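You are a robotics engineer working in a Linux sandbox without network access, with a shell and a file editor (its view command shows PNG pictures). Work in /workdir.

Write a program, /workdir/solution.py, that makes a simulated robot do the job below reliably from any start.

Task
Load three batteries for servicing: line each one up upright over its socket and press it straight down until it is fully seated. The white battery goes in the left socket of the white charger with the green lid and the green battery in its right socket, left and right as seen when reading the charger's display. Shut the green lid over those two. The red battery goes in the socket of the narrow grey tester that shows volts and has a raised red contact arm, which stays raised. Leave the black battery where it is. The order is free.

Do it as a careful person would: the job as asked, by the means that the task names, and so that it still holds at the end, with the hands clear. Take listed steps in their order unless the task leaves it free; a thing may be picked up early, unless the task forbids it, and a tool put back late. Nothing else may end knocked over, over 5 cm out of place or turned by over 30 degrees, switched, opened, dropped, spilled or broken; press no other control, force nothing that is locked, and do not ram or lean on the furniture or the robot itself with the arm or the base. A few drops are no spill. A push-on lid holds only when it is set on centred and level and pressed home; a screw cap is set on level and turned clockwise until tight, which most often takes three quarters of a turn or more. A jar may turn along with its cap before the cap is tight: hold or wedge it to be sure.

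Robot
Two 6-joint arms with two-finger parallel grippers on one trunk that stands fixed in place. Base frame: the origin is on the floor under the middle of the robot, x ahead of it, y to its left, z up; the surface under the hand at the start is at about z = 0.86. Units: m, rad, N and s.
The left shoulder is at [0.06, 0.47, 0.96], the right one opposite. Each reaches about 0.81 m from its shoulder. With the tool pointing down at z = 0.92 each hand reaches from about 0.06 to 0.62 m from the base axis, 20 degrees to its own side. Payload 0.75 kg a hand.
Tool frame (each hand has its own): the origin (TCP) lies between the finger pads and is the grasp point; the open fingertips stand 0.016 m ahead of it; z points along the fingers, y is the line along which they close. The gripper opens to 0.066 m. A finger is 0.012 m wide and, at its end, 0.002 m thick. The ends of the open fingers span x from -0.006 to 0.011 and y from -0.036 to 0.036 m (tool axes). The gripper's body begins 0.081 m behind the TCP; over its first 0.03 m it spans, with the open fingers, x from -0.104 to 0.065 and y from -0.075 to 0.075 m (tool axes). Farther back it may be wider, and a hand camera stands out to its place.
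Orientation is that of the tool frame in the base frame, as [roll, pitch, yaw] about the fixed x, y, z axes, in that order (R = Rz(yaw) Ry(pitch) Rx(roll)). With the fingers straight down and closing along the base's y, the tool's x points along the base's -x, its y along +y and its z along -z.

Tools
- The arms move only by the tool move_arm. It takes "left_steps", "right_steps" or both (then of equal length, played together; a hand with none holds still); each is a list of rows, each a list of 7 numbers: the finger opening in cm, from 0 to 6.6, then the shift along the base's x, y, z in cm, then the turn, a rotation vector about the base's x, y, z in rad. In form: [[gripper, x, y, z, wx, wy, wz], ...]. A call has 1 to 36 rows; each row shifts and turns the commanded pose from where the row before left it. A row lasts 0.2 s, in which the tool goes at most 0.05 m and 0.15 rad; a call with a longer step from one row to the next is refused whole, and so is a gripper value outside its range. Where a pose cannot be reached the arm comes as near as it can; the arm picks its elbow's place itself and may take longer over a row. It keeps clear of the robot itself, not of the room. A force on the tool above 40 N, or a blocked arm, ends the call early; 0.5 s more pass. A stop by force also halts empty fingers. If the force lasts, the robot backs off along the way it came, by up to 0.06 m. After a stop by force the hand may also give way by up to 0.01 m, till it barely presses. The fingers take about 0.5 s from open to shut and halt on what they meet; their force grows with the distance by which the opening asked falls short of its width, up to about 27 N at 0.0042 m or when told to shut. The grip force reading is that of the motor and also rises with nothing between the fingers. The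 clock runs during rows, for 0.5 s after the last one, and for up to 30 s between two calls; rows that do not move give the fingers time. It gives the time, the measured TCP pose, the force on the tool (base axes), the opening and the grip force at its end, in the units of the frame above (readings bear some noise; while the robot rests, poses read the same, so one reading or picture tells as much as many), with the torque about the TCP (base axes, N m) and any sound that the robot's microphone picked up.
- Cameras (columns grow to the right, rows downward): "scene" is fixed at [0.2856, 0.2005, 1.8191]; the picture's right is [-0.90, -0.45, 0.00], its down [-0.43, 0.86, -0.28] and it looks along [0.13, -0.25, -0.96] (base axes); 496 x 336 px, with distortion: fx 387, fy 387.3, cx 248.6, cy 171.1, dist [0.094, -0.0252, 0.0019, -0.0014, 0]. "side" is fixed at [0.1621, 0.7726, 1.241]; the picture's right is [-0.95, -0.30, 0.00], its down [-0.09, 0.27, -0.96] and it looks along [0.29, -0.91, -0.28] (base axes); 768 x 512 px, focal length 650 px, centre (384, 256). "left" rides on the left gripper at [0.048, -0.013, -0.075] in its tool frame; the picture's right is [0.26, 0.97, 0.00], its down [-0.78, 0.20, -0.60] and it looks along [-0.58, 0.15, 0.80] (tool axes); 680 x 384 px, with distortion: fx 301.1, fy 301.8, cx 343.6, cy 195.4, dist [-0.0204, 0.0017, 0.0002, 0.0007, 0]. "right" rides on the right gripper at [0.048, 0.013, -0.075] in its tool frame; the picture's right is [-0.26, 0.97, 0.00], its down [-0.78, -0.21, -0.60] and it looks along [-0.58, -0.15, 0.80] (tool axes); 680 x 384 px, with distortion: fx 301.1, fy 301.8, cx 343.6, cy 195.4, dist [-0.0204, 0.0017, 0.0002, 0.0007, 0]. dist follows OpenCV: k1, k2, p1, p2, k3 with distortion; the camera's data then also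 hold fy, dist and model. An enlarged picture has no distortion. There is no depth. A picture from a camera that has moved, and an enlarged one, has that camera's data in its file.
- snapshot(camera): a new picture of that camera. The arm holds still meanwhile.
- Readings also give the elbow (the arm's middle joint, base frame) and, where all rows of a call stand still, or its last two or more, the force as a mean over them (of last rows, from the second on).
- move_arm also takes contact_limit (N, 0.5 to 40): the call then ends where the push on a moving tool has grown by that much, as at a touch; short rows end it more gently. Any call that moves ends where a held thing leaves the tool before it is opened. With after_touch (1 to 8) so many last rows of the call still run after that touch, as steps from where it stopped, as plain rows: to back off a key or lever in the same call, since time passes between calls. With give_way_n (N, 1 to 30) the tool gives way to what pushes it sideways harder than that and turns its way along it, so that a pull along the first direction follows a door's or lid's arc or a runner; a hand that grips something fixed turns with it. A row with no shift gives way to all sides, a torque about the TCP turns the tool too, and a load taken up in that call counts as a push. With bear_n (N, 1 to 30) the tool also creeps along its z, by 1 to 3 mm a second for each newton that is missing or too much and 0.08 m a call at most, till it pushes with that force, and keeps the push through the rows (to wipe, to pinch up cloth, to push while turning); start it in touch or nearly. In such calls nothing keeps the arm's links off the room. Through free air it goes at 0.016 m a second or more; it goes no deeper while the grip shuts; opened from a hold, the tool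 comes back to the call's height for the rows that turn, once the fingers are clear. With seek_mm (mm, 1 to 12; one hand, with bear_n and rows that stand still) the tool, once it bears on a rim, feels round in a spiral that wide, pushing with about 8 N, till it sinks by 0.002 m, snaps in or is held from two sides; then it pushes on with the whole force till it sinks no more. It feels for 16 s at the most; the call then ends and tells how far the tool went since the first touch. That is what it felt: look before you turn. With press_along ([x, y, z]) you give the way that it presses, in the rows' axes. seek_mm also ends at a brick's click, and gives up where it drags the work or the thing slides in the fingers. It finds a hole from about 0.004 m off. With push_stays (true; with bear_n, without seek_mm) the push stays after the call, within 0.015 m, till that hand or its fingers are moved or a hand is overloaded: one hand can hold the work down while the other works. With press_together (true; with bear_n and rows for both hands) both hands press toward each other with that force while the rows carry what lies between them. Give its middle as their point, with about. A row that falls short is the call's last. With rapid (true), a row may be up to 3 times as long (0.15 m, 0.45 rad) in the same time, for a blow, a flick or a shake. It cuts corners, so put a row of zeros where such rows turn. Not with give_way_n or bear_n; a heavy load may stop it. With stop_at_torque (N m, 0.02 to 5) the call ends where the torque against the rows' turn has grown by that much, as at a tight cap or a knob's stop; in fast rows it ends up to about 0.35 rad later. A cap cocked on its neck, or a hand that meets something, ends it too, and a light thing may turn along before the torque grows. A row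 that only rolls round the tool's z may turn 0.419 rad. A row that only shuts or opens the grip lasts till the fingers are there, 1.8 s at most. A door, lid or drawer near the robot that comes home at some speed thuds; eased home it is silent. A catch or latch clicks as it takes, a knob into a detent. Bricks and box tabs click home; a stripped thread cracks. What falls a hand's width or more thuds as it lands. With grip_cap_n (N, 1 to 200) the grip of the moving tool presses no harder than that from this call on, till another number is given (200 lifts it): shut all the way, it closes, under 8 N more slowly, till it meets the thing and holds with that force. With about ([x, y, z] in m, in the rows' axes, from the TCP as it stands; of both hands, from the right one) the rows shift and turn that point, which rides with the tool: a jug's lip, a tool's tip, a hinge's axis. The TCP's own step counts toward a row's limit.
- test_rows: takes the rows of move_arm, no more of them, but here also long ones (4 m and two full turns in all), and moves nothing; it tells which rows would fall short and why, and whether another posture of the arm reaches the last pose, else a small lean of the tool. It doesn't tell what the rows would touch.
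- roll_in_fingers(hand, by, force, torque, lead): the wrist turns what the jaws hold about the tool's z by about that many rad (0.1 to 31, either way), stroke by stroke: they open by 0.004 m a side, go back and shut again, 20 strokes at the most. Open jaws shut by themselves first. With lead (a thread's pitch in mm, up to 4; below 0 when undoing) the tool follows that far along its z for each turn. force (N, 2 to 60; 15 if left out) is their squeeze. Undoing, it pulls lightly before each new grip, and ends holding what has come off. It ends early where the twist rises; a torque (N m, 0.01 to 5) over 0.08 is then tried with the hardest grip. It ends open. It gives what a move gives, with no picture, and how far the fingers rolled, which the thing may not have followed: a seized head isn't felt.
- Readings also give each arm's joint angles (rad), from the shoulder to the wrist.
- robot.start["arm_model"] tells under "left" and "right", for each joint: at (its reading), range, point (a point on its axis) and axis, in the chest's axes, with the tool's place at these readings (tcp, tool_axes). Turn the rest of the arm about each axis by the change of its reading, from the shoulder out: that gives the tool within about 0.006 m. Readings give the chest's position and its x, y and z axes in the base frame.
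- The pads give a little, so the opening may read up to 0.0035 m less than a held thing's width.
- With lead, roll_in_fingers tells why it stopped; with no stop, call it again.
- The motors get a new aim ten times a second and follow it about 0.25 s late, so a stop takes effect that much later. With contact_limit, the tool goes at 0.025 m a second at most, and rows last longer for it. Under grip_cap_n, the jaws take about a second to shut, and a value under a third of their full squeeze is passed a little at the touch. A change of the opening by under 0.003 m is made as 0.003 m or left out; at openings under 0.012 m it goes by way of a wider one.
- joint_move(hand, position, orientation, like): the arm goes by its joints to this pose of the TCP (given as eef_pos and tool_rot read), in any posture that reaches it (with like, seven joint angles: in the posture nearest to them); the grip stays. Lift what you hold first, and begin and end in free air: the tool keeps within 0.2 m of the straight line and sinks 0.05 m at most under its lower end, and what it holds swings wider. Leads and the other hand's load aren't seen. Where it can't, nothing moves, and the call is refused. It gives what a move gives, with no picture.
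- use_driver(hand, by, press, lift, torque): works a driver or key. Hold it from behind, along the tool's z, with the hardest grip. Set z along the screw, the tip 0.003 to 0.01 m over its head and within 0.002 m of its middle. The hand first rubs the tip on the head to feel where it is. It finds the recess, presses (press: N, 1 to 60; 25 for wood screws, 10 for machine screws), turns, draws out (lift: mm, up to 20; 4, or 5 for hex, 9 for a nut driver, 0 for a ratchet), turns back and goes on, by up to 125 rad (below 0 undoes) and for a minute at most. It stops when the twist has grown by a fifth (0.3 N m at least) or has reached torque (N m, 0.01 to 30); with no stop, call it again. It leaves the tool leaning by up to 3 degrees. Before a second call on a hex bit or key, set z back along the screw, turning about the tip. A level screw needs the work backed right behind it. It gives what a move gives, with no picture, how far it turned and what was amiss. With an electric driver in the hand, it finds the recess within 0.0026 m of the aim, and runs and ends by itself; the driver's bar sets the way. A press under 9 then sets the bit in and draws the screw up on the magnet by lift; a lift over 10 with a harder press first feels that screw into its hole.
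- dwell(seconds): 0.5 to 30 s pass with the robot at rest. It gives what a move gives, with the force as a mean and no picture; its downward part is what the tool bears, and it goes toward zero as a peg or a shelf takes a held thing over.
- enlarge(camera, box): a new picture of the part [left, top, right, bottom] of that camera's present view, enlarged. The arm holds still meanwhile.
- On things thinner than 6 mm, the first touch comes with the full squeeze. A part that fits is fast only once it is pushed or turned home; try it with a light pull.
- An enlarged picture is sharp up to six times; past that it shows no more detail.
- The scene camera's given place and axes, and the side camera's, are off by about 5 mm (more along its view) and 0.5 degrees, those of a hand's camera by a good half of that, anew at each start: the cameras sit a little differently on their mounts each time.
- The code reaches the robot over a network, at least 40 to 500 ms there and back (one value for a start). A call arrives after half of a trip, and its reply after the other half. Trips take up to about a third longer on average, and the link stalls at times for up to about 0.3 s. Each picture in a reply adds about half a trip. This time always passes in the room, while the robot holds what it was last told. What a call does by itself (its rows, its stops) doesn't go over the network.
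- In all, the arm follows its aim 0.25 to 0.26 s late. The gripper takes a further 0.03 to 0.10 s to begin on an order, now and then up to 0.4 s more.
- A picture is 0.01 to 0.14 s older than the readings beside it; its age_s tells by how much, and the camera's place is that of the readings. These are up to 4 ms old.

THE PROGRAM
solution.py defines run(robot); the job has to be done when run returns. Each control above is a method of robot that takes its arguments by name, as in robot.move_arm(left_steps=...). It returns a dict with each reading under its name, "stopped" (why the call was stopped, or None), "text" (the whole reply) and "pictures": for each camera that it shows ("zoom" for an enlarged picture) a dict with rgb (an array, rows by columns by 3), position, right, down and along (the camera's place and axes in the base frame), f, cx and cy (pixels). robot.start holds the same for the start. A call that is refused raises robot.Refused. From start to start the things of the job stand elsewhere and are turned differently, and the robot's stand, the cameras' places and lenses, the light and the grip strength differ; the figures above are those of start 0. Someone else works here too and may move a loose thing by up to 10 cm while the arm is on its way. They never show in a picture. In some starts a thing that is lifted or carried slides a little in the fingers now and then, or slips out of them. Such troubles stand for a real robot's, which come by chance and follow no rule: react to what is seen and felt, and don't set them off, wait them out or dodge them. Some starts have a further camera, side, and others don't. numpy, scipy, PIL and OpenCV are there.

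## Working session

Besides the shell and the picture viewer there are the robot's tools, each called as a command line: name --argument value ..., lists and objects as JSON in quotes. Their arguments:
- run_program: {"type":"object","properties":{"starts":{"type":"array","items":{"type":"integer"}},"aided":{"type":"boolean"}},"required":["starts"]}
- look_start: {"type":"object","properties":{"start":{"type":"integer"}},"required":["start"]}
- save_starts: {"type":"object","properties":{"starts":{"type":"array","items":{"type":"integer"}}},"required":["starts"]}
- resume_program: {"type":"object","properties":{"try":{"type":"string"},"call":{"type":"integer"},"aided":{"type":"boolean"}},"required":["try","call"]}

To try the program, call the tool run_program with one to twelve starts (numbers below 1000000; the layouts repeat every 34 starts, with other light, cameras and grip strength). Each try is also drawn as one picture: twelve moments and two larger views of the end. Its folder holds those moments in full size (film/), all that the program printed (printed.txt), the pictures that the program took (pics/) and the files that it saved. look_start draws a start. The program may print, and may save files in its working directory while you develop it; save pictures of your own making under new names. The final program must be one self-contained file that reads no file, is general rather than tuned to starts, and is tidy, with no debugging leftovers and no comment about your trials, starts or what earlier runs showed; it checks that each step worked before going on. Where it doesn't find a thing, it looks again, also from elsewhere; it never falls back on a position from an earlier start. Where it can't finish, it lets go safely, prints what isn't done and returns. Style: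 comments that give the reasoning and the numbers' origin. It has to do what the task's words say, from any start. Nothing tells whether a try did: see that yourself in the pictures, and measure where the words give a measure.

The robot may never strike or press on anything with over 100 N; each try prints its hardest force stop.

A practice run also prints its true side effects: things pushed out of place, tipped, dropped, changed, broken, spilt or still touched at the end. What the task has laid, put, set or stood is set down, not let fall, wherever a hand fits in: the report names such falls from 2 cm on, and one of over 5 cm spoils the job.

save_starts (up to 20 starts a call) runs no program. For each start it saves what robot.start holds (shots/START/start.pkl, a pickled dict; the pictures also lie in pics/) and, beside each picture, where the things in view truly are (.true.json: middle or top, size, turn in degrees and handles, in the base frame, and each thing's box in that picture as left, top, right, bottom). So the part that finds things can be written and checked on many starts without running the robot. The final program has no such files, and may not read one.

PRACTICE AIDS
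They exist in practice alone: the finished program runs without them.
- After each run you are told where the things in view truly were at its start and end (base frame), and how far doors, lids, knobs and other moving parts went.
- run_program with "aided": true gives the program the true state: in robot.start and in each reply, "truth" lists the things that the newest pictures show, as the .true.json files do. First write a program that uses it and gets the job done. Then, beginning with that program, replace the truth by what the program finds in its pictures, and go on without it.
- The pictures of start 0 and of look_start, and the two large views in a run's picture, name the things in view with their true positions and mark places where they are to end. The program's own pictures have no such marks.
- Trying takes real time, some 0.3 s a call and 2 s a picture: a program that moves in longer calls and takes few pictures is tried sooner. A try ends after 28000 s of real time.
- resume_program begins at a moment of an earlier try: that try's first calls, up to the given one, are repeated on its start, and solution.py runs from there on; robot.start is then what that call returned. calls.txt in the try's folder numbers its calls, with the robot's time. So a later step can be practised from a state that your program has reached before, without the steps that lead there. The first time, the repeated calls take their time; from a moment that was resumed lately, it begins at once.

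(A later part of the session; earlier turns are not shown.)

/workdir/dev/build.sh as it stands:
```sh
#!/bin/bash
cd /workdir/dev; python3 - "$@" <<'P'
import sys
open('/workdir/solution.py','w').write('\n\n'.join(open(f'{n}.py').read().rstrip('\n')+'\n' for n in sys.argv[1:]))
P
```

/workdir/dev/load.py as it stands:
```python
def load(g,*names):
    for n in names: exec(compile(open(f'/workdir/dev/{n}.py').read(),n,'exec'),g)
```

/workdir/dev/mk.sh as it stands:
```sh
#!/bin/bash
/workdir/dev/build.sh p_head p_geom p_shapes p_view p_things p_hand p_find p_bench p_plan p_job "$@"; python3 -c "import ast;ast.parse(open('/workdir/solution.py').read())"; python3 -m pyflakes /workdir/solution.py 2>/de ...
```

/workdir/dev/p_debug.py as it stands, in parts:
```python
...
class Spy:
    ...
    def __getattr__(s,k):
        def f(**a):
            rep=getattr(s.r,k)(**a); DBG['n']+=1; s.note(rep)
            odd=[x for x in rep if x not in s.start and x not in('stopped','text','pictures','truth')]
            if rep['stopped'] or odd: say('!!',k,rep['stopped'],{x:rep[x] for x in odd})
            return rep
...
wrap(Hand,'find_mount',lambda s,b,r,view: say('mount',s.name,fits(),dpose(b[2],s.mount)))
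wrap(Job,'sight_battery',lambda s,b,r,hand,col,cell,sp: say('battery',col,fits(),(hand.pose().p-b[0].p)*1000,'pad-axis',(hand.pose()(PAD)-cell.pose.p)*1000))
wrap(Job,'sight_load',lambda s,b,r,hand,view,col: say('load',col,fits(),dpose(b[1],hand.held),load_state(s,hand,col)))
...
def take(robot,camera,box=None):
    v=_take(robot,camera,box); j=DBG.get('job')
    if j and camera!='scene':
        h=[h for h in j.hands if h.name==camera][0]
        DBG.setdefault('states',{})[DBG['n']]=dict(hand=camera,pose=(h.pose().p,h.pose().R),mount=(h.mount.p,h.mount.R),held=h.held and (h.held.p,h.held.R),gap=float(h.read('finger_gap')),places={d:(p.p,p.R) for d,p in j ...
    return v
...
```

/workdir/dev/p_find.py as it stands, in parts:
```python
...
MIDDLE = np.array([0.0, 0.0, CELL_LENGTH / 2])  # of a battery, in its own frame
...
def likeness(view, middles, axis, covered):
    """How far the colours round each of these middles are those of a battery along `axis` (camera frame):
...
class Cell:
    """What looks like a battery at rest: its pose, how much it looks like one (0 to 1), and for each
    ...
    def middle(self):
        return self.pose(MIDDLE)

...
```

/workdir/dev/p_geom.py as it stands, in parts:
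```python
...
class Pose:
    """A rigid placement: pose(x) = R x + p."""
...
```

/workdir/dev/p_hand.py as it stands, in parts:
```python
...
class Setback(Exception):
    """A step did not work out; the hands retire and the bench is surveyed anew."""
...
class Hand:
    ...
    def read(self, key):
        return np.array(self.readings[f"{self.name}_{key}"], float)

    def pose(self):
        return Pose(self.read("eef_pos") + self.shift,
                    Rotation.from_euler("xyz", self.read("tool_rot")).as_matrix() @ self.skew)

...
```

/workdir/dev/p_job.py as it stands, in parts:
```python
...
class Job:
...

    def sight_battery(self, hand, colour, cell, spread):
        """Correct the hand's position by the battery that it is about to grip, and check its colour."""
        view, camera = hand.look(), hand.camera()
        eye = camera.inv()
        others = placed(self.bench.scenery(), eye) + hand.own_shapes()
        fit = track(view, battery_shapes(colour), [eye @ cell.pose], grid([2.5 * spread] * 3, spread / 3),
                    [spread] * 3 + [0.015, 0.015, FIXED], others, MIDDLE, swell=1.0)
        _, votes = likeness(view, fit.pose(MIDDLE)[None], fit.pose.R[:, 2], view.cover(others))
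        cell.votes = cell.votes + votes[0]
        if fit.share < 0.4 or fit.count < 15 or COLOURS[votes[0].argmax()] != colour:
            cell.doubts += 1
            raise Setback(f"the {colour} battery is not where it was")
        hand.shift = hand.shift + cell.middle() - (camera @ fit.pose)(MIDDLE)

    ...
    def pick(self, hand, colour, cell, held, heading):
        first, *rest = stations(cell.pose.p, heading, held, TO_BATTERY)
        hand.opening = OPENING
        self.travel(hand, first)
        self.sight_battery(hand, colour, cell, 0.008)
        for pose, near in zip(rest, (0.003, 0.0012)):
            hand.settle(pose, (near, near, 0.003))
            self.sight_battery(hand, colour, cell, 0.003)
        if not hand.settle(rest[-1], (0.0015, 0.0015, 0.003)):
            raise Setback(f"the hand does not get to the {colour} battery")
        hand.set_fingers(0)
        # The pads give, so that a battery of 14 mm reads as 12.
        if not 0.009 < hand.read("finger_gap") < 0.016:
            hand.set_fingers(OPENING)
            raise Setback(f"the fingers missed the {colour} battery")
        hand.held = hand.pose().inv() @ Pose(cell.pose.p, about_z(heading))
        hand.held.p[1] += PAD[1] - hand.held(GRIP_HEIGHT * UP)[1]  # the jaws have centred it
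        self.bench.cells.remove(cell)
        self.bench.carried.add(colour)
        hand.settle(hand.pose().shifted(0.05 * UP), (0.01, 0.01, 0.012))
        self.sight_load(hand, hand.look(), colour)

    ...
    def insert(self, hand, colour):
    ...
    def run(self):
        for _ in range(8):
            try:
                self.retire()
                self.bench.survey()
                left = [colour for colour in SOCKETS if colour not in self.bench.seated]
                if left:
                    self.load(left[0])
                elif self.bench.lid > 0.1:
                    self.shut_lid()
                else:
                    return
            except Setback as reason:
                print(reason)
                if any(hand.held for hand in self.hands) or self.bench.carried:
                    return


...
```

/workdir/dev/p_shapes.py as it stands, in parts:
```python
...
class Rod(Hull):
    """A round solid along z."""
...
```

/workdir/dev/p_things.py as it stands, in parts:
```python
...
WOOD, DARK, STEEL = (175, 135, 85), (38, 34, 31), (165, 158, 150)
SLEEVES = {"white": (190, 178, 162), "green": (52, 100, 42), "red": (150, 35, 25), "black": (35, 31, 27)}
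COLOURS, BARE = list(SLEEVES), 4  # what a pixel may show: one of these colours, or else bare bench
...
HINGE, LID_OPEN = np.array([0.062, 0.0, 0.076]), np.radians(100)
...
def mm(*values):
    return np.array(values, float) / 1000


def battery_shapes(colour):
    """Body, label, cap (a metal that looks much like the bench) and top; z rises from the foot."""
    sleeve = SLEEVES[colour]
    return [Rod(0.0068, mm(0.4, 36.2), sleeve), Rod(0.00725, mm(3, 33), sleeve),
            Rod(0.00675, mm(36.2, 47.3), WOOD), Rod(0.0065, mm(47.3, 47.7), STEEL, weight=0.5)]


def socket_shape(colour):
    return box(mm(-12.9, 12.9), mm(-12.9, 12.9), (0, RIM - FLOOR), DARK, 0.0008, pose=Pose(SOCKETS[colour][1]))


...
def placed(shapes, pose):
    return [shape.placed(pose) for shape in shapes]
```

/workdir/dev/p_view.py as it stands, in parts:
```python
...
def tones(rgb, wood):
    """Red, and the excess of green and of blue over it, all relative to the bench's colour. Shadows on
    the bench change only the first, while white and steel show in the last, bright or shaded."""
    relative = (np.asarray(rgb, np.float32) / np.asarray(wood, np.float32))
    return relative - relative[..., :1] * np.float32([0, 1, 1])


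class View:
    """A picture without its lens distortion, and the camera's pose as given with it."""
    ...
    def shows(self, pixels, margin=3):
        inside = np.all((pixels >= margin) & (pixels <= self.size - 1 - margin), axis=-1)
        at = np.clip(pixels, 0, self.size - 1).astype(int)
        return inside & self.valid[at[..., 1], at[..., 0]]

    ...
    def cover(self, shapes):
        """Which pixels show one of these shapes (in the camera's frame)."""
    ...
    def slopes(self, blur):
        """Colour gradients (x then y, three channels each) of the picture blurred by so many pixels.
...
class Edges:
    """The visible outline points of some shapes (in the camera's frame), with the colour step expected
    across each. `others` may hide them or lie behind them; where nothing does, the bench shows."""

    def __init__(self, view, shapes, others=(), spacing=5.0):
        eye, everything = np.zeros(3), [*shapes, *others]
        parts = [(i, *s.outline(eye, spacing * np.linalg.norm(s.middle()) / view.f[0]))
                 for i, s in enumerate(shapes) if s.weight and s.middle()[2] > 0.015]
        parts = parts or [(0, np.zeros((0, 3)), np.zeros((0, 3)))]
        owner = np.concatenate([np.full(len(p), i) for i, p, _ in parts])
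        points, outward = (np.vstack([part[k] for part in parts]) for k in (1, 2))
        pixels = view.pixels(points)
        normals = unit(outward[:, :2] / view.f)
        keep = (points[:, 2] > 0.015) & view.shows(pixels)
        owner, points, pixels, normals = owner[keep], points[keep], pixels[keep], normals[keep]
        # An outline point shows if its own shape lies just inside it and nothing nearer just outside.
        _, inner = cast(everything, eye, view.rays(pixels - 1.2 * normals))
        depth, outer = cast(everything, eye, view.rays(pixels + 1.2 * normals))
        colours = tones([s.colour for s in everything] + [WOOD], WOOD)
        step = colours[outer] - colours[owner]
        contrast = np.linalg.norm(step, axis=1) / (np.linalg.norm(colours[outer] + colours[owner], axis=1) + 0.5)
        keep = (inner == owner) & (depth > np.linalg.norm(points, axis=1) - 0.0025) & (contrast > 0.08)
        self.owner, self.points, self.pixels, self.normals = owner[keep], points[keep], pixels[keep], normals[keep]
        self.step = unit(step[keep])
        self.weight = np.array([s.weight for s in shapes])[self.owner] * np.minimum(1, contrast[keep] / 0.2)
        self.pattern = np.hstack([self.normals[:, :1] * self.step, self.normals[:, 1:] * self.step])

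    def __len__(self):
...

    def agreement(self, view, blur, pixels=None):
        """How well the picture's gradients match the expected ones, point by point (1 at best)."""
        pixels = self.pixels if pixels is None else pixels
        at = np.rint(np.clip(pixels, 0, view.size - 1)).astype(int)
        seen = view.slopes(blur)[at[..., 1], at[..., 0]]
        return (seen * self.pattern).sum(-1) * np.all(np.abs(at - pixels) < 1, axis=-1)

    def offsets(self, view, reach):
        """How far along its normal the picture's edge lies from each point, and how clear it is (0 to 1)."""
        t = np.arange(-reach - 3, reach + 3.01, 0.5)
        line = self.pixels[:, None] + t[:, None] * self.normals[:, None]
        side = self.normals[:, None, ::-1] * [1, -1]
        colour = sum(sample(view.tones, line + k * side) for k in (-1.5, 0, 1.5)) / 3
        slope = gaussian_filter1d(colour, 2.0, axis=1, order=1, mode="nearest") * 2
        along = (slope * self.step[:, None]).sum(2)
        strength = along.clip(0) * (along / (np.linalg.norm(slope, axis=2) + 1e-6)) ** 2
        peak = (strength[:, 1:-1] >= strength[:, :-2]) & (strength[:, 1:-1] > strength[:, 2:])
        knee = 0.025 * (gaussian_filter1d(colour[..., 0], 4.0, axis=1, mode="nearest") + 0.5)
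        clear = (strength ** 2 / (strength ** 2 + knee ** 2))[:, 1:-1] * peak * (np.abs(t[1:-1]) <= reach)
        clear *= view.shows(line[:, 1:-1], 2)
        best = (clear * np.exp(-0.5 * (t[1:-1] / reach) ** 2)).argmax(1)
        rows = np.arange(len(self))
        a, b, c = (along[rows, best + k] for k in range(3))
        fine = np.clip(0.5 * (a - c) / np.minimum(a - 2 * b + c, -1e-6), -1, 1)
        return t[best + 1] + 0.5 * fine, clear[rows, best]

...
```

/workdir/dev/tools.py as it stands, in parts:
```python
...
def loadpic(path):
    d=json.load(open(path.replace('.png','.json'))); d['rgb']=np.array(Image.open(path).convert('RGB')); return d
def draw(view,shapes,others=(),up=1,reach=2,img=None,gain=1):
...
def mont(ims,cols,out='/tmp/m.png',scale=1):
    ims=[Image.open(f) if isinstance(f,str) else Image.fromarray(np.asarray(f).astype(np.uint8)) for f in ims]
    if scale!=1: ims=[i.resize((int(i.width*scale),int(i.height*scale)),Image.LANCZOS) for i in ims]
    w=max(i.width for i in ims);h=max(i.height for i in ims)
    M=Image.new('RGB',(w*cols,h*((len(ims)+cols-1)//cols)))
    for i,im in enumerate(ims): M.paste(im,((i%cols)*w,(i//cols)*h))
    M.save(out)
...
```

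run_program --starts '[2]' --aided true

```text
start 2: the program ran to its end; ended at 297 s after 171 calls; force stops 0; side effects: none; picture: runs/011_start2/film.png
truly, at the start (base frame, m): rechargeable battery middle [0.384, -0.022, 0.885], turned 78.0 degrees; battery charger first well top [0.57, -0.07, 0.882], turned -90.0 degrees; rechargeable battery middle [0.449, -0.168, 0.885], turned -72.0 degrees; battery charger second well top [0.57, -0.13, 0.882], turned -90.0 degrees; battery charger lid middle [0.619, -0.1, 0.97], turned to 100.2 degrees (shut 0.0, open 105.0); alkaline battery middle [0.462, 0.267, 0.885], turned -17.0 degrees; battery tester well top [0.47, 0.07, 0.882], turned -90.0 degrees; alkaline battery middle [0.34, -0.12, 0.885], turned 90.0 degrees; light bulb middle [0.408, -0.34, 0.917], turned 90.0 degrees; battery tester test button middle [0.432, 0.042, 0.885], slid to -0.0 (shut 0.0, open 0.003); battery tester contact lid middle [0.518, 0.07, 0.97], turned to 100.1 degrees (shut 0.0, open 105.0); battery tester middle [0.45, 0.07, 0.898], turned -90.0 degrees; light bulb middle [0.408, -0.435, 0.917], turned 90.0 degrees; battery charger middle [0.55, -0.1, 0.896], turned -90.0 degrees; bulb stand middle [0.408, -0.435, 0.871], turned -90.0 degrees; hard drive middle [0.378, 0.385, 0.873], turned -90.0 degrees
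truly, at the end (base frame, m): rechargeable battery middle [0.384, -0.022, 0.885], turned 78.0 degrees; battery charger first well top [0.57, -0.07, 0.882], turned -90.0 degrees; rechargeable battery middle [0.449, -0.168, 0.885], turned -72.0 degrees; battery charger second well top [0.57, -0.13, 0.882], turned -90.0 degrees; battery charger lid middle [0.619, -0.1, 0.97], turned to 100.2 degrees (shut 0.0, open 105.0); alkaline battery middle [0.462, 0.267, 0.885], turned -17.0 degrees; battery tester well top [0.47, 0.07, 0.882], turned -90.0 degrees; battery tester test button middle [0.432, 0.042, 0.885], slid to -0.0 (shut 0.0, open 0.003); alkaline battery middle [0.34, -0.12, 0.885], turned 90.0 degrees; battery tester middle [0.45, 0.07, 0.898], turned -90.0 degrees; battery tester contact lid middle [0.518, 0.07, 0.97], turned to 100.1 degrees (shut 0.0, open 105.0); battery charger middle [0.55, -0.1, 0.896], turned -90.0 degrees; light bulb middle [0.408, -0.34, 0.917], turned 90.0 degrees; drive eraser start button middle [0.653, 0.13, 1.003], slid to -0.0 (shut 0.0, open 0.003); drive eraser drawer middle [0.65, 0.18, 0.888], slid to 0.0 (shut 0.0, open 0.17); drive eraser middle [0.693, 0.18, 0.93], turned -90.0 degrees
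truly, parts that move: battery charger lid turns from 0 (shut) to 105 (open) degrees: 100.2 at the start, 100.2 to 100.2 on the way, 100.2 at the end; battery tester test button slides from 0 (shut) to 3 (open) mm: -0 at the start, -0 to -0 on the way, -0 at the end; battery tester contact lid turns from 0 (shut) to 105 (open) degrees: 100.1 at the start, 100.1 to 100.1 on the way, 100.1 at the end; bulb tester test button slides from 0 (shut) to 3 (open) mm: -0 at the start, -0 to -0 on the way, -0 at the end; drive eraser start button slides from 0 (shut) to 3 (open) mm: -0 at the start, -0 to -0 on the way, -0 at the end; drive eraser drawer slides from 0 (shut) to 170 (open) mm: 0 at the start, 0 to 0 on the way, 0 at the end
the white battery is not where it was
the white battery is not where it was
the white battery is not where it was
the white battery is not where it was
the white battery is not where it was
the white battery is not where it was
the white battery is not where it was
the white battery is not where it was
```

```bash
cd /workdir/runs/011_start2; head -22 log.txt | sed 's/np.float64//g; s/array//g'; ls pics | grep png | head -20 | tr '\n' ' '
```

```text
[1] !! move_arm None {"left joints allow a turn about the tool's z of": [3.142, -2.967]}
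[2] !! move_arm None {"right joints allow a turn about the tool's z of": [2.967, -3.142]}
[3] !! snapshot None {'taken': ''}
[4] !! enlarge None {'3.95 times; it has an f, cx and cy of its own': ''}
[5] !! enlarge None {'4.00 times; it has an f, cx and cy of its own': ''}
[6] !! enlarge None {'3.96 times; it has an f, cx and cy of its own': ''}
[6] survey {'charger': (([ 549.3, -102.6]), (0.1)), 'tester': (([449.3,  68.6]), (0.0))} lid 100 {'white': (([383.1, -23.6]), 0.63, ''), 'green': (([ 447.9, -170.1]), 0.61, ''), 'red': (([461.8, 265.6]), 0.62, ''), 'black': (([ 338.7, -121.7]), 0.65, '')} 4
[6] plan white right lean 35 heading 44
[7] !! move_arm None {"right joints allow a turn about the tool's z of": [2.618, -3.316]}
[8] !! move_arm None {"right joints allow a turn about the tool's z of": [2.618, -3.316]}
[9] !! snapshot None {'taken': ''}
[9] mount right 0.81/146 d=[ 1.6 -0.5  5.7] r=[ 0.1 -0.1 -0. ]
[9] sight right charger 0.93/290 d=[ 0.2 -6.  -1.8] r=[-0.4  0.6 -1.8]
[10] !! move_arm None {"right joints allow a turn about the tool's z of": [2.618, -3.491]}
[11] !! move_arm None {"right joints allow a turn about the tool's z of": [2.618, -3.491]}
[12] !! snapshot None {'taken': ''}
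[12] battery white 0.72/50 [-1.2 -1.7  1.4] pad-axis [-51.7 -49.3  89.6]
[13] !! move_arm None {"right joints allow a turn about the tool's z of": [2.618, -3.491]}
[14] !! move_arm None {"right joints allow a turn about the tool's z of": [2.618, -3.491]}
[14]   settle True 2 d=[1.4 1.1 1.4] r=[ 0.4 -0.2  0.1]
[15] !! snapshot None {'taken': ''}
[15] battery white 0.58/72 [ 0.4  0.7 -0. ] pad-axis [-16.1 -15.5  62.4]
000_left.png 000_right.png 000_scene.png 000_side.png 004_scene.png 005_zoom.png 007_zoom.png 008_zoom.png 012_right.png 016_right.png 020_right.png 022_right.png 027_scene.png 028_zoom.png 029_zoom.png 030_zoom.png 034_right.png 038_right.png 041_right.png 046_scene.png 
```

```bash
cd /workdir; sed -i "s/odd=\[x for x in rep if x not in s.start and/odd=[x for x in rep if 'joints allow' not in x and x!='taken' and 'times; it' not in x and x not in s.start and/" dev/p_debug.py
cat > dev/lg.sh <<'E'
#!/bin/bash
# lg.sh RUN [grep pattern]
cat /workdir/runs/$1*/log.txt | grep -v "joints allow\|'taken'\|times; it" | sed 's/np.float64//g; s/array//g; s/  */ /g; s/\[ /[/g; s/ \]/]/g; s/((/(/g; s/))/)/g' | grep -E "${2:-.}"
E
chmod +x dev/lg.sh; dev/lg.sh 011 | sed -n 7,16p; python3 - <<'E'
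import sys; sys.path.insert(0,'dev')
from load import load; load(globals(),'p_head','p_geom','p_shapes','p_view','p_things','p_hand','tools')
d='runs/011_start2/pics/'
mont([d+'012_right.png',d+'016_right.png',d+'020_right.png',d+'022_right.png'],2)
E
```

```text
[15] battery white 0.58/72 [0.4 0.7 -0.] pad-axis [-16.1 -15.5 62.4]
[16] settle True 1 d=[0.3 -1. -1.9] r=[-0.1 0.5 -0.]
[17] sight_battery SETBACK the white battery is not where it was 0.31/101
[24] survey {'charger': ([549.3, -102.6]), (0.1), 'tester': ([449.3, 68.5]), (0.0)} lid 100 {'white': ([383.2, -23.6]), 0.29, ''), 'green': ([447.9, -170.1]), 0.62, ''), 'red': ([461.8, 265.6]), 0.68, ''), 'black': ([338.7, -121.6]), 0.67, '')} 4
[24] plan white right lean 35 heading 44
[27] battery white 0.73/51 [-1.3 -1.4 0.4] pad-axis [-48.7 -50.7 88.7]
[29] settle True 2 d=[0.8 2.2 0.9] r=[0.3 -0.1 0.3]
[30] battery white 0.58/71 [1.6 1.7 -0.5] pad-axis [-15.5 -13.5 61.4]
[32] settle True 2 d=[0.3 1.1 0.6] r=[0.2 -0. -0.3]
[33] sight_battery SETBACK the white battery is not where it was 0.36/96
```

View /tmp/m.png

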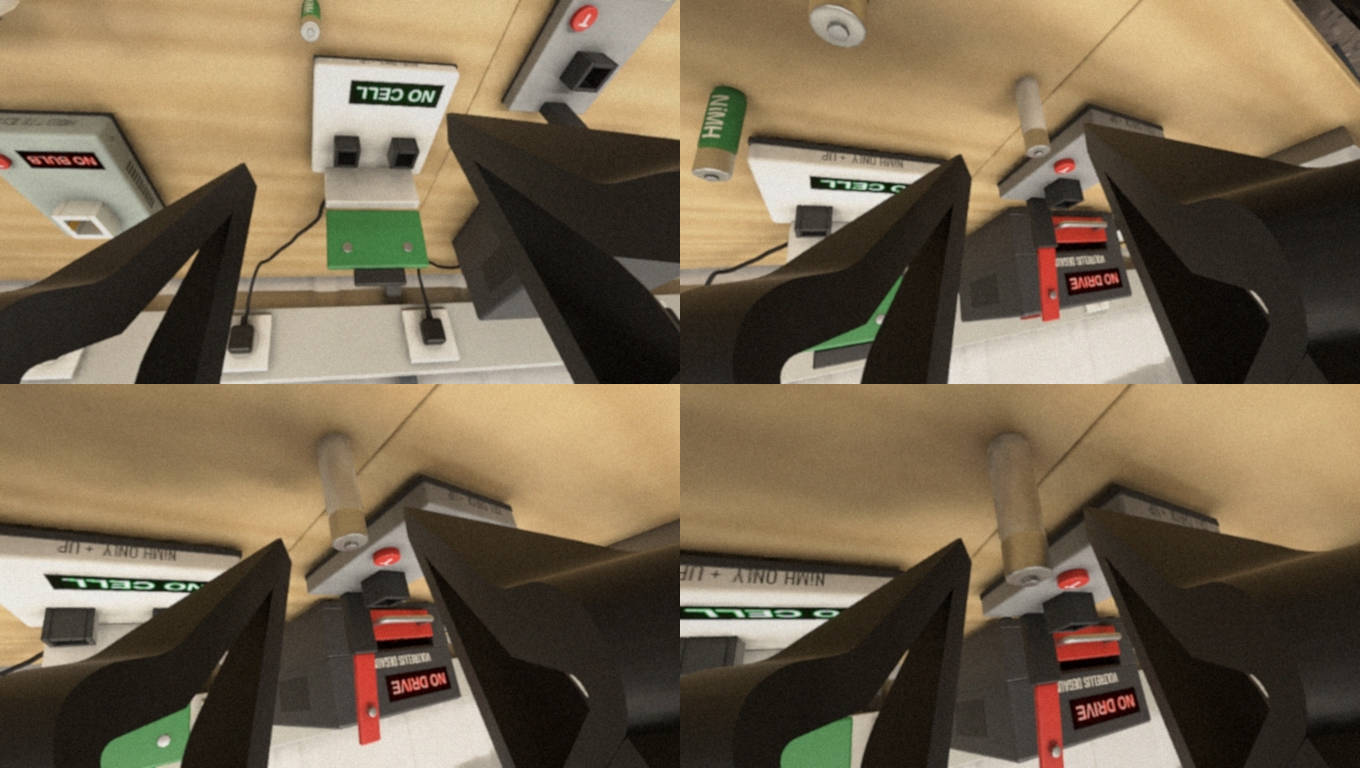

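```bash
cd /workdir/dev; python3 - <<'E'
s=open('p_view.py').read()
s=s.replace('''    across each. `others` may hide them or lie behind them; where nothing does, the bench shows."""''','''    across each. `others` may hide them or lie behind them; where nothing does, the bench shows. Beside
    a shape whose colour is None any step will do."""''')
s=s.replace('''        colours = tones([s.colour for s in everything] + [WOOD], WOOD)
        step = colours[outer] - colours[owner]
        contrast = np.linalg.norm(step, axis=1) / (np.linalg.norm(colours[outer] + colours[owner], axis=1) + 0.5)
''','''        colours = tones([s.colour or [np.nan] * 3 for s in everything] + [WOOD], WOOD)
        step = colours[outer] - colours[owner]
        contrast = np.linalg.norm(step, axis=1) / (np.linalg.norm(colours[outer] + colours[owner], axis=1) + 0.5)
        step, contrast = np.nan_to_num(step), np.nan_to_num(contrast, nan=1.0)
''')
s=s.replace('''        self.pattern = np.hstack([self.normals[:, :1] * self.step, self.normals[:, 1:] * self.step])
''','')
s=s.replace('''    def agreement(self, view, blur, pixels=None):
        """How well the picture's gradients match the expected ones, point by point (1 at best)."""
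        pixels = self.pixels if pixels is None else pixels
        at = np.rint(np.clip(pixels, 0, view.size - 1)).astype(int)
        seen = view.slopes(blur)[at[..., 1], at[..., 0]]
        return (seen * self.pattern).sum(-1) * np.all(np.abs(at - pixels) < 1, axis=-1)
''','''    def expected_part(self, slopes):
        """How much of the colour slopes across the outline (..., point, colour) is as expected."""
        return np.where(self.step.any(1), (slopes * self.step).sum(-1), np.linalg.norm(slopes, axis=-1))

    def agreement(self, view, blur, pixels):
        """How well the picture's gradients at these pixels match the outline, point by point (1 at best)."""
        at = np.rint(np.clip(pixels, 0, view.size - 1)).astype(int)
        seen = view.slopes(blur)[at[..., 1], at[..., 0]]
        across = seen[..., :3] * self.normals[:, :1] + seen[..., 3:] * self.normals[:, 1:]
        return self.expected_part(across) * np.all(np.abs(at - pixels) < 1, axis=-1)
''')
s=s.replace("for k in (-1.5, 0, 1.5)) / 3","for k in range(-2, 3)) / 5")
s=s.replace("along = (slope * self.step[:, None]).sum(2)","along = self.expected_part(slope.swapaxes(0, 1)).T")
open('p_view.py','w').write(s)
s=open('p_things.py').read()
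a=s.index('def battery_shapes'); b=s.index('def socket_shape')
s=s[:a]+'''def battery_shapes(colour, shaded=False):
    """Body, label, cap and top; z rises from the foot. In the open the cap's metal looks like the bench.
    In the hand's shadow the cap and a white sleeve may be lighter or darker than what is behind them."""
    sleeve = None if shaded and colour == "white" else SLEEVES[colour]
    cap, top = (None, None) if shaded else (WOOD, STEEL)
    return [Rod(0.0068, mm(0.4, 36.2), sleeve), Rod(0.00725, mm(3, 33), sleeve),
            Rod(0.00675, mm(36.2, 47.3), cap), Rod(0.0065, mm(47.3, 47.7), top, weight=0.5)]


'''+s[b:]
open('p_things.py','w').write(s)
s=open('p_job.py').read()
s=s.replace("track(view, battery_shapes(colour),","track(view, battery_shapes(colour, shaded=True),")
open('p_job.py','w').write(s)
E
cat > rep.py <<'E'
import sys,time; sys.path.insert(0,'/workdir/dev')
from load import load; load(globals(),'p_head','p_geom','p_shapes','p_view','p_things','p_hand','p_find','p_bench','p_plan','p_job','tools')
class R0: start=pickle.load(open('/workdir/shots/0/start.pkl','rb'))
def states(run):
    d=glob.glob(f'/workdir/runs/{run}*')[0]; S=pickle.load(open(d+'/states.pkl','rb'))
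    pics=[f for f in sorted(glob.glob(d+'/pics/*.png'),key=lambda f:int(os.path.basename(f).split('_')[0])) if ('left' in f or 'right' in f) and not os.path.basename(f).startswith('000')]
    assert len(pics)==len(S),(len(pics),len(S))
    return {n:(S[n],f) for n,f in zip(sorted(S),pics)}
def rebuild(st,f):
    j=Job(R0); h=[h for h in j.hands if h.name==st['hand']][0]; P=Pose(*st['pose']); h.readings=dict(h.readings)
    h.readings[h.name+'_eef_pos']=P.p; h.readings[h.name+'_tool_rot']=Rotation.from_matrix(P.R).as_euler('xyz'); h.readings[h.name+'_finger_gap']=st['gap']
    h.mount=Pose(*st['mount']); h.held=st['held'] and Pose(*st['held']); b=j.bench; b.places={d:Pose(*p) for d,p in st['places'].items()}; b.seated=set(st['seated']); b.carried=set(st['carried']); b.lid=st.get('lid',LID_OPEN)
    cells={c:Cell(Pose(*p),1,np.eye(4)[COLOURS.index(c)]*300) for c,p in st['cells'].items()}; b.cells=list(cells.values())
    v=View(loadpic(f)); h.look=lambda:v
    return j,h,v,cells
LAST=[]
_t=track
def track(view,shapes,guesses,shifts,sigma,others=(),*a,**k):
    f=_t(view,shapes,guesses,shifts,sigma,others,*a,**k); LAST.append((f,placed(shapes,f.pose),others)); return f
def crop(v,im,shapes,up,half=(110,90)):
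    c=np.mean([v.pixels(s.middle()) for s in shapes],0); c=np.clip(c,half,v.size-half).astype(int)
    return im[(c[1]-half[1])*up:(c[1]+half[1])*up,(c[0]-half[0])*up:(c[0]+half[0])*up]
E
cat > t3.py <<'E'
exec(open('/workdir/dev/rep.py').read())
S=states('011'); ims=[]
for n in list(S)[1:7]:
    j,h,v,cells=rebuild(*S[n]); p=h.pose().p; t=time.time()
    try: j.sight_battery(h,'white',cells['white'],.008 if np.linalg.norm(p-cells['white'].pose.p)>.1 else .003)
    except Setback as e: print(e)
    f,sh,ot=LAST[-1]; print(n,round(f.share,2),f.count,(h.pose().p-p)*1000,cells['white'].votes-[300,0,0,0],round(time.time()-t,1))
    ims.append(crop(v,draw(v,sh,ot,up=2),sh,2))
mont(ims,3)
E
cd ..; python3 dev/t3.py
```

```text
12 0.77 61 [-1.286  -1.5457  1.3674] [1117.5865    0.        0.        0.    ] 0.2
15 0.68 88 [ 0.3061  0.6517 -0.011 ] [451.937   0.      0.      0.   ] 0.3
17 0.59 118 [ 0.7401  1.1904 -0.4227] [0. 0. 0. 0.] 0.2
27 0.79 62 [ 0.4059  0.1051 -0.7663] [1173.9979    0.        0.        0.    ] 0.1
30 0.69 89 [ 1.4658  1.6944 -0.4635] [465.2431   0.       0.       0.    ] 0.2
33 0.6 117 [ 0.7835  0.8232 -0.2852] [261.7531   0.       0.       0.    ] 0.2
```

View /tmp/m.png

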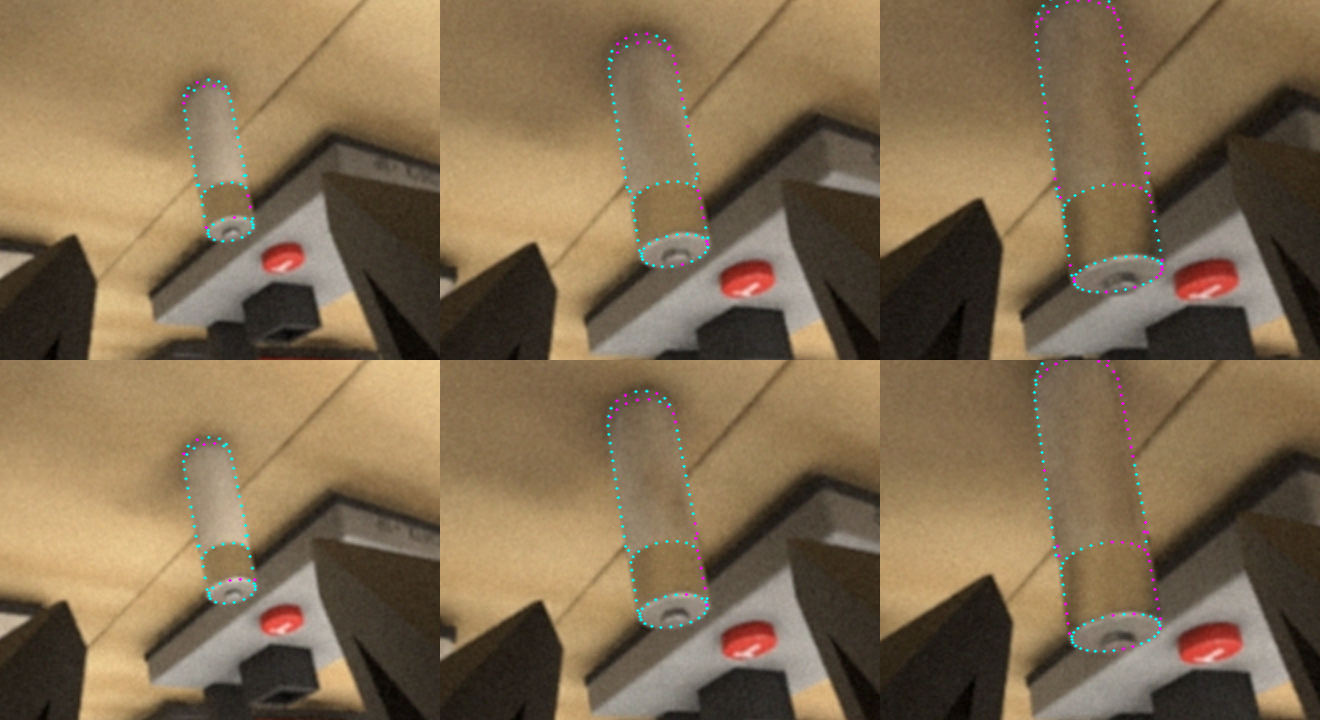

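```bash
cd /workdir/dev; python3 - <<'E'
s=open('p_job.py').read()
s=s.replace('''        _, votes = likeness(view, fit.pose(MIDDLE)[None], fit.pose.R[:, 2], view.cover(others))
        cell.votes = cell.votes + votes[0]
        if fit.share < 0.4 or fit.count < 15 or COLOURS[votes[0].argmax()] != colour:
            cell.doubts += 1
            raise Setback(f"the {colour} battery is not where it was")
''','''        if vote:
            cell.votes = cell.votes + likeness(view, fit.pose(MIDDLE)[None], fit.pose.R[:, 2], view.cover(others))[1][0]
        if fit.share < 0.4 or fit.count < 15 or cell.votes.argmax() != COLOURS.index(colour):
            cell.doubts += 1
            raise Setback(f"the {colour} battery is not where it was")
''')
s=s.replace("def sight_battery(self, hand, colour, cell, spread):","def sight_battery(self, hand, colour, cell, spread, vote=False):")
s=s.replace("self.sight_battery(hand, colour, cell, 0.008)","self.sight_battery(hand, colour, cell, 0.008, vote=True)")
s=s.replace("for _ in range(8):","for _ in range(6):")
open('p_job.py','w').write(s)
s=open('p_debug.py').read()
s=s.replace("hand,col,cell,sp:","hand,col,cell,sp,**k:").replace("seated=set(j.bench.seated),","lid=j.bench.lid,seated=set(j.bench.seated),")
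open('p_debug.py','w').write(s)
E
./mk.sh p_debug
```

```text
(no output)
```

run_program --starts '[2]' --aided true

```text
start 2: the program ran to its end; ended at 336 s after 181 calls; force stops 0; side effects: none; picture: runs/012_start2/film.png
truly, at the start (base frame, m): rechargeable battery middle [0.384, -0.022, 0.885], turned 78.0 degrees; battery charger first well top [0.57, -0.07, 0.882], turned -90.0 degrees; rechargeable battery middle [0.449, -0.168, 0.885], turned -72.0 degrees; battery charger second well top [0.57, -0.13, 0.882], turned -90.0 degrees; battery charger lid middle [0.619, -0.1, 0.97], turned to 100.2 degrees (shut 0.0, open 105.0); alkaline battery middle [0.462, 0.267, 0.885], turned -17.0 degrees; battery tester well top [0.47, 0.07, 0.882], turned -90.0 degrees; alkaline battery middle [0.34, -0.12, 0.885], turned 90.0 degrees; light bulb middle [0.408, -0.34, 0.917], turned 90.0 degrees; battery tester test button middle [0.432, 0.042, 0.885], slid to -0.0 (shut 0.0, open 0.003); battery tester contact lid middle [0.518, 0.07, 0.97], turned to 100.1 degrees (shut 0.0, open 105.0); battery tester middle [0.45, 0.07, 0.898], turned -90.0 degrees; light bulb middle [0.408, -0.435, 0.917], turned 90.0 degrees; battery charger middle [0.55, -0.1, 0.896], turned -90.0 degrees; bulb stand middle [0.408, -0.435, 0.871], turned -90.0 degrees; hard drive middle [0.378, 0.385, 0.873], turned -90.0 degrees
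truly, at the end (base frame, m): rechargeable battery middle [0.571, -0.071, 0.907], turned 43.0 degrees; battery charger first well top [0.571, -0.07, 0.882], turned -90.0 degrees; rechargeable battery middle [0.57, -0.131, 0.907], turned -86.0 degrees; battery charger second well top [0.571, -0.13, 0.882], turned -90.0 degrees; battery charger lid middle [0.578, -0.1, 0.937], turned to 0.4 degrees (shut 0.0, open 105.0); alkaline battery middle [0.469, 0.071, 0.907], turned -14.0 degrees; battery tester well top [0.47, 0.07, 0.882], turned -90.0 degrees; alkaline battery middle [0.34, -0.12, 0.885], turned 90.0 degrees; light bulb middle [0.408, -0.34, 0.917], turned 90.0 degrees; hard drive middle [0.378, 0.385, 0.873], turned -90.0 degrees; light bulb middle [0.408, -0.435, 0.917], turned 90.0 degrees; battery tester test button middle [0.432, 0.042, 0.885], slid to -0.0 (shut 0.0, open 0.003)
truly, parts that move: battery charger lid turns from 0 (shut) to 105 (open) degrees: 100.2 at the start, 0.3 to 100.8 on the way, 0.4 at the end; battery tester test button slides from 0 (shut) to 3 (open) mm: -0 at the start, -0 to -0 on the way, -0 at the end; battery tester contact lid turns from 0 (shut) to 105 (open) degrees: 100.1 at the start, 100.1 to 100.3 on the way, 100.3 at the end; bulb tester test button slides from 0 (shut) to 3 (open) mm: -0 at the start, -0 to -0 on the way, -0 at the end; drive eraser start button slides from 0 (shut) to 3 (open) mm: -0 at the start, -0 to -0 on the way, -0 at the end; drive eraser drawer slides from 0 (shut) to 170 (open) mm: 0 at the start, 0 to 0 on the way, 0 at the end
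```

```bash
cd /workdir; dev/lg.sh 012 | cut -c1-420
```

```text
[6] survey {'charger': ([549.3, -102.6]), (0.1), 'tester': ([449.3, 68.6]), (-0.1)} lid 100 {'white': ([383.1, -23.6]), 0.65, ''), 'green': ([447.9, -170.1]), 0.61, ''), 'red': ([461.8, 265.6]), 0.62, ''), 'black': ([338.7, -121.7]), 0.65, '')} 4
[6] plan white right lean 35 heading 44
[9] mount right 0.80/146 d=[1.6 -0.6 5.7] r=[0. -0.1 -0.]
[9] sight right charger 0.93/290 d=[0.1 -6. -1.7] r=[-0.5 0.6 -1.9]
[11] battery white 0.77/61 [-1.8 -1.6 1.6] pad-axis [-50.3 -46.9 93.9]
[13] settle True 2 d=[0.5 -0.5 0.5] r=[0.4 -0.1 0.2]
[14] battery white 0.69/87 [0.4 0.2 0.2] pad-axis [-17. -17.6 61.7]
[15] settle True 1 d=[0.4 -0.3 1.4] r=[0.2 0.2 -0.4]
[16] battery white 0.58/116 [1.4 1.4 -0.8] pad-axis [1.8 1.1 43.6]
[18] settle True 2 d=[0.2 0.1 -2.7] r=[-0.2 -0.1 -0.]
[19] !! move_arm None {'left_mean force': [0.64, -3.16, 0.36], 'right_mean force': [2.47, 4.36, 3.19]}
[22] load white 0.67/116 d=[-0.3 -0.1 -0.3] r=[0.4 -0.1 -0.3] est mid-sock [-185.4 48.9 53.4] lean [-0.5 0.4] true [-185. 48. 53.] {'tilt': 0}
[26] sight right charger 0.91/198 d=[0.6 -0.4 0.2] r=[-0. -0.1 0.1]
[26] load white 0.62/117 d=[0.2 0. -0.1] r=[-0. 0. 0.] est mid-sock [-57.4 -9.6 66.6] lean [-0.3 -0.] true [-58. -9. 67.] {'tilt': 1}
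[27] settle True 1 d=[-1.2 0.8 -1.1] r=[0.1 0.4 -0.1]
[28] sight right charger 0.86/206 d=[-0.2 0.3 0.] r=[0.1 0.1 -0.]
[28] load white 0.70/117 d=[0.2 0. -0.2] r=[-0. 0.1 0.] est mid-sock [-26.6 -2.4 57.9] lean [0.6 -0.1] true [-27. -2. 58.] {'tilt': 0}
[29] settle True 1 d=[-1.3 0.6 1.] r=[0.2 -0.1 0.]
[30] sight right charger 0.84/219 d=[0.1 -0.1 -0.1] r=[0. 0.1 0.1]
[30] load white 0.68/117 d=[0. -0. -0.1] r=[0.1 0. -0.1] est mid-sock [-1.3 0.6 56.] lean [-0. -0.] true [-1. 1. 56.] {'tilt': 1}
[31] settle True 1 d=[0. -0.2 -0.3] r=[-0.1 -0. -0.]
[46] lowered to -0.6 (0.6,-0.3,26.5|-4) (0.9,1.1,22.5|5) (-0.2,-0.2,14.5|4) (0.7,-0.0,13.6|4) (0.5,0.3,12.5|5) (0.4,-0.2,8.8|4) (0.9,-0.0,8.1|6) (0.4,-0.2,4.4|5) (0.9,-1.2,2.7|2) (0.3,-1.4,0.2|4) (0.9,-0.7,0.0|6) (1.3,-0.4,0.0|6) (1.9,-0.2,0.1|8) (2.8,0.2,-0.6|12) (1.1,-0.4,-0.1|-2)
[47] !! move_arm None {'left_mean force': [0.28, -1.71, 0.69], 'right_mean force': [-5.11, -5.17, 3.04]}
[53] survey {'charger': ([549.4, -102.7]), (0.1), 'tester': ([449.2, 68.6]), (-0.0)} lid 100 {'green': ([447.8, -170.1]), 0.65, ''), 'red': ([461.8, 265.7]), 0.69, ''), 'black': ([338.7, -121.7]), 0.67, '')} 3
[53] plan green right lean 25 heading 18
[56] battery green 0.86/54 [-1.6 -0.7 1.] pad-axis [-67.2 -21.3 88.9]
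[58] settle True 2 d=[0.7 0.8 -0.6] r=[-0.1 -0.1 0.2]
[59] battery green 0.83/78 [0.6 0.9 -0.3] pad-axis [-22.5 -5.9 60.]
[63] settle True 4 d=[1. 0.5 -0.1] r=[0.3 0.2 -0.2]
[64] battery green 0.85/103 [0.6 0.1 -0.8] pad-axis [1.5 0.7 42.1]
[65] settle True 1 d=[0.8 -1. -2.8] r=[-0.1 0.3 -0.2]
[66] !! move_arm None {'left_mean force': [0.25, -0.87, 0.06], 'right_mean force': [0.17, -1.17, 0.2]}
[69] load green 0.83/100 d=[-0. 0.1 -0.] r=[0.5 -0.5 -0.2] est mid-sock [-122.4 -37.5 53.4] lean [-0.7 0.5] true [-122. -38. 54.] {'tilt': 0}
[73] sight right charger 0.88/218 d=[0.6 -0.3 0.2] r=[-0.2 -0. -0.1]
[73] load green 0.80/101 d=[0.1 0.1 -0.5] r=[0.1 -0.2 -0.] est mid-sock [-60.1 -3.2 66.9] lean [-0.3 0.5] true [-60. -3. 67.] {'tilt': 0}
[74] settle True 1 d=[-1.5 0.8 -2.9] r=[0.2 -0. 0.3]
[75] sight right charger 0.79/240 d=[-0.4 0.2 0.6] r=[-0. 0.2 -0.2]
[75] load green 0.78/101 d=[0.2 0.1 -0.1] r=[-0.1 0.3 0.] est mid-sock [-27. -0.4 56.7] lean [0.5 -0.2] true [-26. -1. 56.] {'tilt': 1}
[80] settle True 5 d=[-0.7 -0.4 -2.7] r=[-0.3 0.2 0.1]
[81] sight right charger 0.74/224 d=[-0.2 0.3 -0.2] r=[0.1 0. 0.]
[81] load green 0.80/102 d=[0.1 -0. -0.2] r=[-0. -0.2 0.] est mid-sock [-1.2 -0.1 52.2] lean [0.1 0.1] true [0. 0. 51.] {'tilt': 1}
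[84] settle True 3 d=[-0.3 0.6 3.4] r=[0.3 -0.3 0.1]
[104] lowered to 0.5 (0.5,0.4,39.6|-7) (0.8,0.3,40.0|-2) (-0.5,-1.0,43.8|-5) (0.3,0.6,43.3|6) (-0.8,-0.6,42.4|-1) (-0.1,-0.1,37.9|-7) (1.4,1.4,34.6|5) (0.2,0.8,28.3|6) (0.5,-1.4,19.7|4) (-0.4,-0.8,9.6|-1) (0.0,-0.4,9.6|4) (-1.1,-1.0,5.2|3) (-0.6,-0.5,5.2|3) (-0.5,0.0,3.8|4) (-0.4,0.4,2.9|4) (-0.2,0.5,0.9|4) (0.0,0.6,0.5|11) (0.1,0.6,0.5|10) (0.3,0.5,0.5|12) (-1.6,-0.7,1.1|-3)
[105] !! move_arm None {'left_mean force': [-0.27, -0.22, 0.01], 'right_mean force': [-0.45, -0.02, 0.2]}
[111] survey {'charger': ([549.5, -102.8]), (0.1), 'tester': ([449.2, 68.5]), (0.0)} lid 100 {'red': ([461.9, 265.6]), 0.7, ''), 'black': ([338.8, -121.7]), 0.68, '')} 2
[111] plan red left lean 15 heading -7
[113] mount left 0.86/136 d=[4. -2.2 -0.7] r=[0.3 0.1 -0.2]
[113] sight left tester 0.87/236 d=[-4. -3.5 3.9] r=[-2.4 1.5 3.9]
[116] battery red 0.79/49 [1. 1.8 0.3] pad-axis [-70.3 10. 87.6]
[118] settle True 2 d=[-1. 0.4 -0.8] r=[-0.5 0.1 -0.2]
[119] battery red 0.79/74 [1.3 -0.4 -1.1] pad-axis [-24.6 3. 59.1]
[123] settle True 4 d=[0.2 0.3 -2.] r=[0. 0.1 0.]
[124] battery red 0.81/91 [1. -0. -1.3] pad-axis [1.2 0.3 39.8]
[127] settle True 3 d=[-0.7 0.2 -1.] r=[0.1 0.4 0.1]
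[128] !! move_arm None {'left_mean force': [10.39, -5.37, -0.72], 'right_mean force': [1.17, 4.32, 0.91]}
[130] load red 0.80/85 d=[-0.1 0. -0.] r=[-0.6 -0. 0.2] est mid-sock [-6.4 196.5 48.] lean [0.1 -0.9] true [-8. 196. 49.] {'tilt': 1}
[134] sight left tester 0.78/183 d=[-2.9 -1.1 -0.9] r=[0.2 0.2 0.3]
[134] load red 0.82/85 d=[0.1 -0. -0.3] r=[-0. -0.1 0.] est mid-sock [-63.3 2.8 65.] lean [0. -0.5] true [-63. 3. 65.] {'tilt': 1}
[135] settle True 1 d=[1.1 -1.7 -2.6] r=[-0.1 -0. 0.]
[136] sight left tester 0.88/161 d=[0.6 0.5 0.4] r=[-0.2 -0.1 -0.1]
[136] load red 0.86/85 d=[0.2 -0.1 -0.1] r=[0.1 0.3 -0.] est mid-sock [-23.2 0.6 56.8] lean [0.2 0.3] true [-23. 1. 57.] {'tilt': 1}
[137] settle True 1 d=[-0.5 0.6 0.7] r=[-0.3 0.2 -0.1]
[138] sight left tester 0.89/168 d=[0. 0.1 0.3] r=[0. -0. -0.1]
[138] load red 0.85/85 d=[-0. -0.1 0.1] r=[0.1 0.1 -0.] est mid-sock [-0.6 0.6 56.] lean [0.3 0.4] true [0. 1. 56.] {'tilt': 1}
[138] settle True 0 d=[-0.4 0.8 1.] r=[-0.4 0.3 -0.2]
[152] lowered to -0.0 (1.4,1.7,28.8|-5) (0.5,0.1,25.8|-5) (1.1,-1.6,22.2|6) (-0.4,-0.2,15.3|6) (-0.9,0.1,11.2|3) (-0.2,-0.2,10.6|4) (-0.3,-0.0,7.4|5) (-0.4,0.2,3.9|5) (-0.1,-0.2,3.6|5) (-0.1,-0.3,2.2|5) (0.1,-0.4,0.5|8) (0.8,-0.9,0.2|12) (1.5,-1.5,-0.0|14) (-0.7,0.3,0.3|-4)
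[153] !! move_arm None {'left_mean force': [-0.35, -0.27, 0.9], 'right_mean force': [0.43, 1.88, 0.65]}
[158] survey {'charger': ([549.5, -102.8]), (0.2), 'tester': ([449.2, 68.5]), (0.0)} lid 100 {'black': ([338.8, -121.6]), 0.69, '')} 1
[161] sight right charger 0.64/217 d=[-0.8 2.3 -1.] r=[0.2 1.1 0.6]
[163] settle True 2 d=[1.6 0.9 1.3] r=[0.1 -0.5 0.]
[164] sight right charger 0.67/236 d=[-0.1 -0.4 -0.5] r=[0. -0.2 0.1]
[164] settle True 0 d=[1.5 0.5 0.8] r=[0.1 -0.7 0.1]
[165] settle True 1 d=[-0.5 -0.6 -2.8] r=[0.1 0. -0.1]
[167] settle True 2 d=[0.3 2.4 -0.4] r=[-0.4 0.1 -0.1]
[168] settle True 1 d=[0.9 -0.5 3.7] r=[0.1 -0.1 -0.2]
[170] settle True 2 d=[-2.3 0.5 2.] r=[0.3 -0.2 0.6]
[173] settle True 3 d=[-0.3 0.1 -0.6] r=[-0.2 -0.1 -0.3]
[174] !! move_arm None {'heard': 'thud'}
[175] settle True 2 d=[-0.2 0.2 -3.] r=[0. 0.2 0.1]
[177] settle True 2 d=[1.6 -2.7 -1.6] r=[-0.4 -0.1 -0.5]
[181] survey {'charger': ([550.1, -103.]), (0.1), 'tester': ([449.3, 68.5]), (-0.0)} lid 0 {'black': ([338.8, -121.7]), 0.67, '')} 1
[181] end
```

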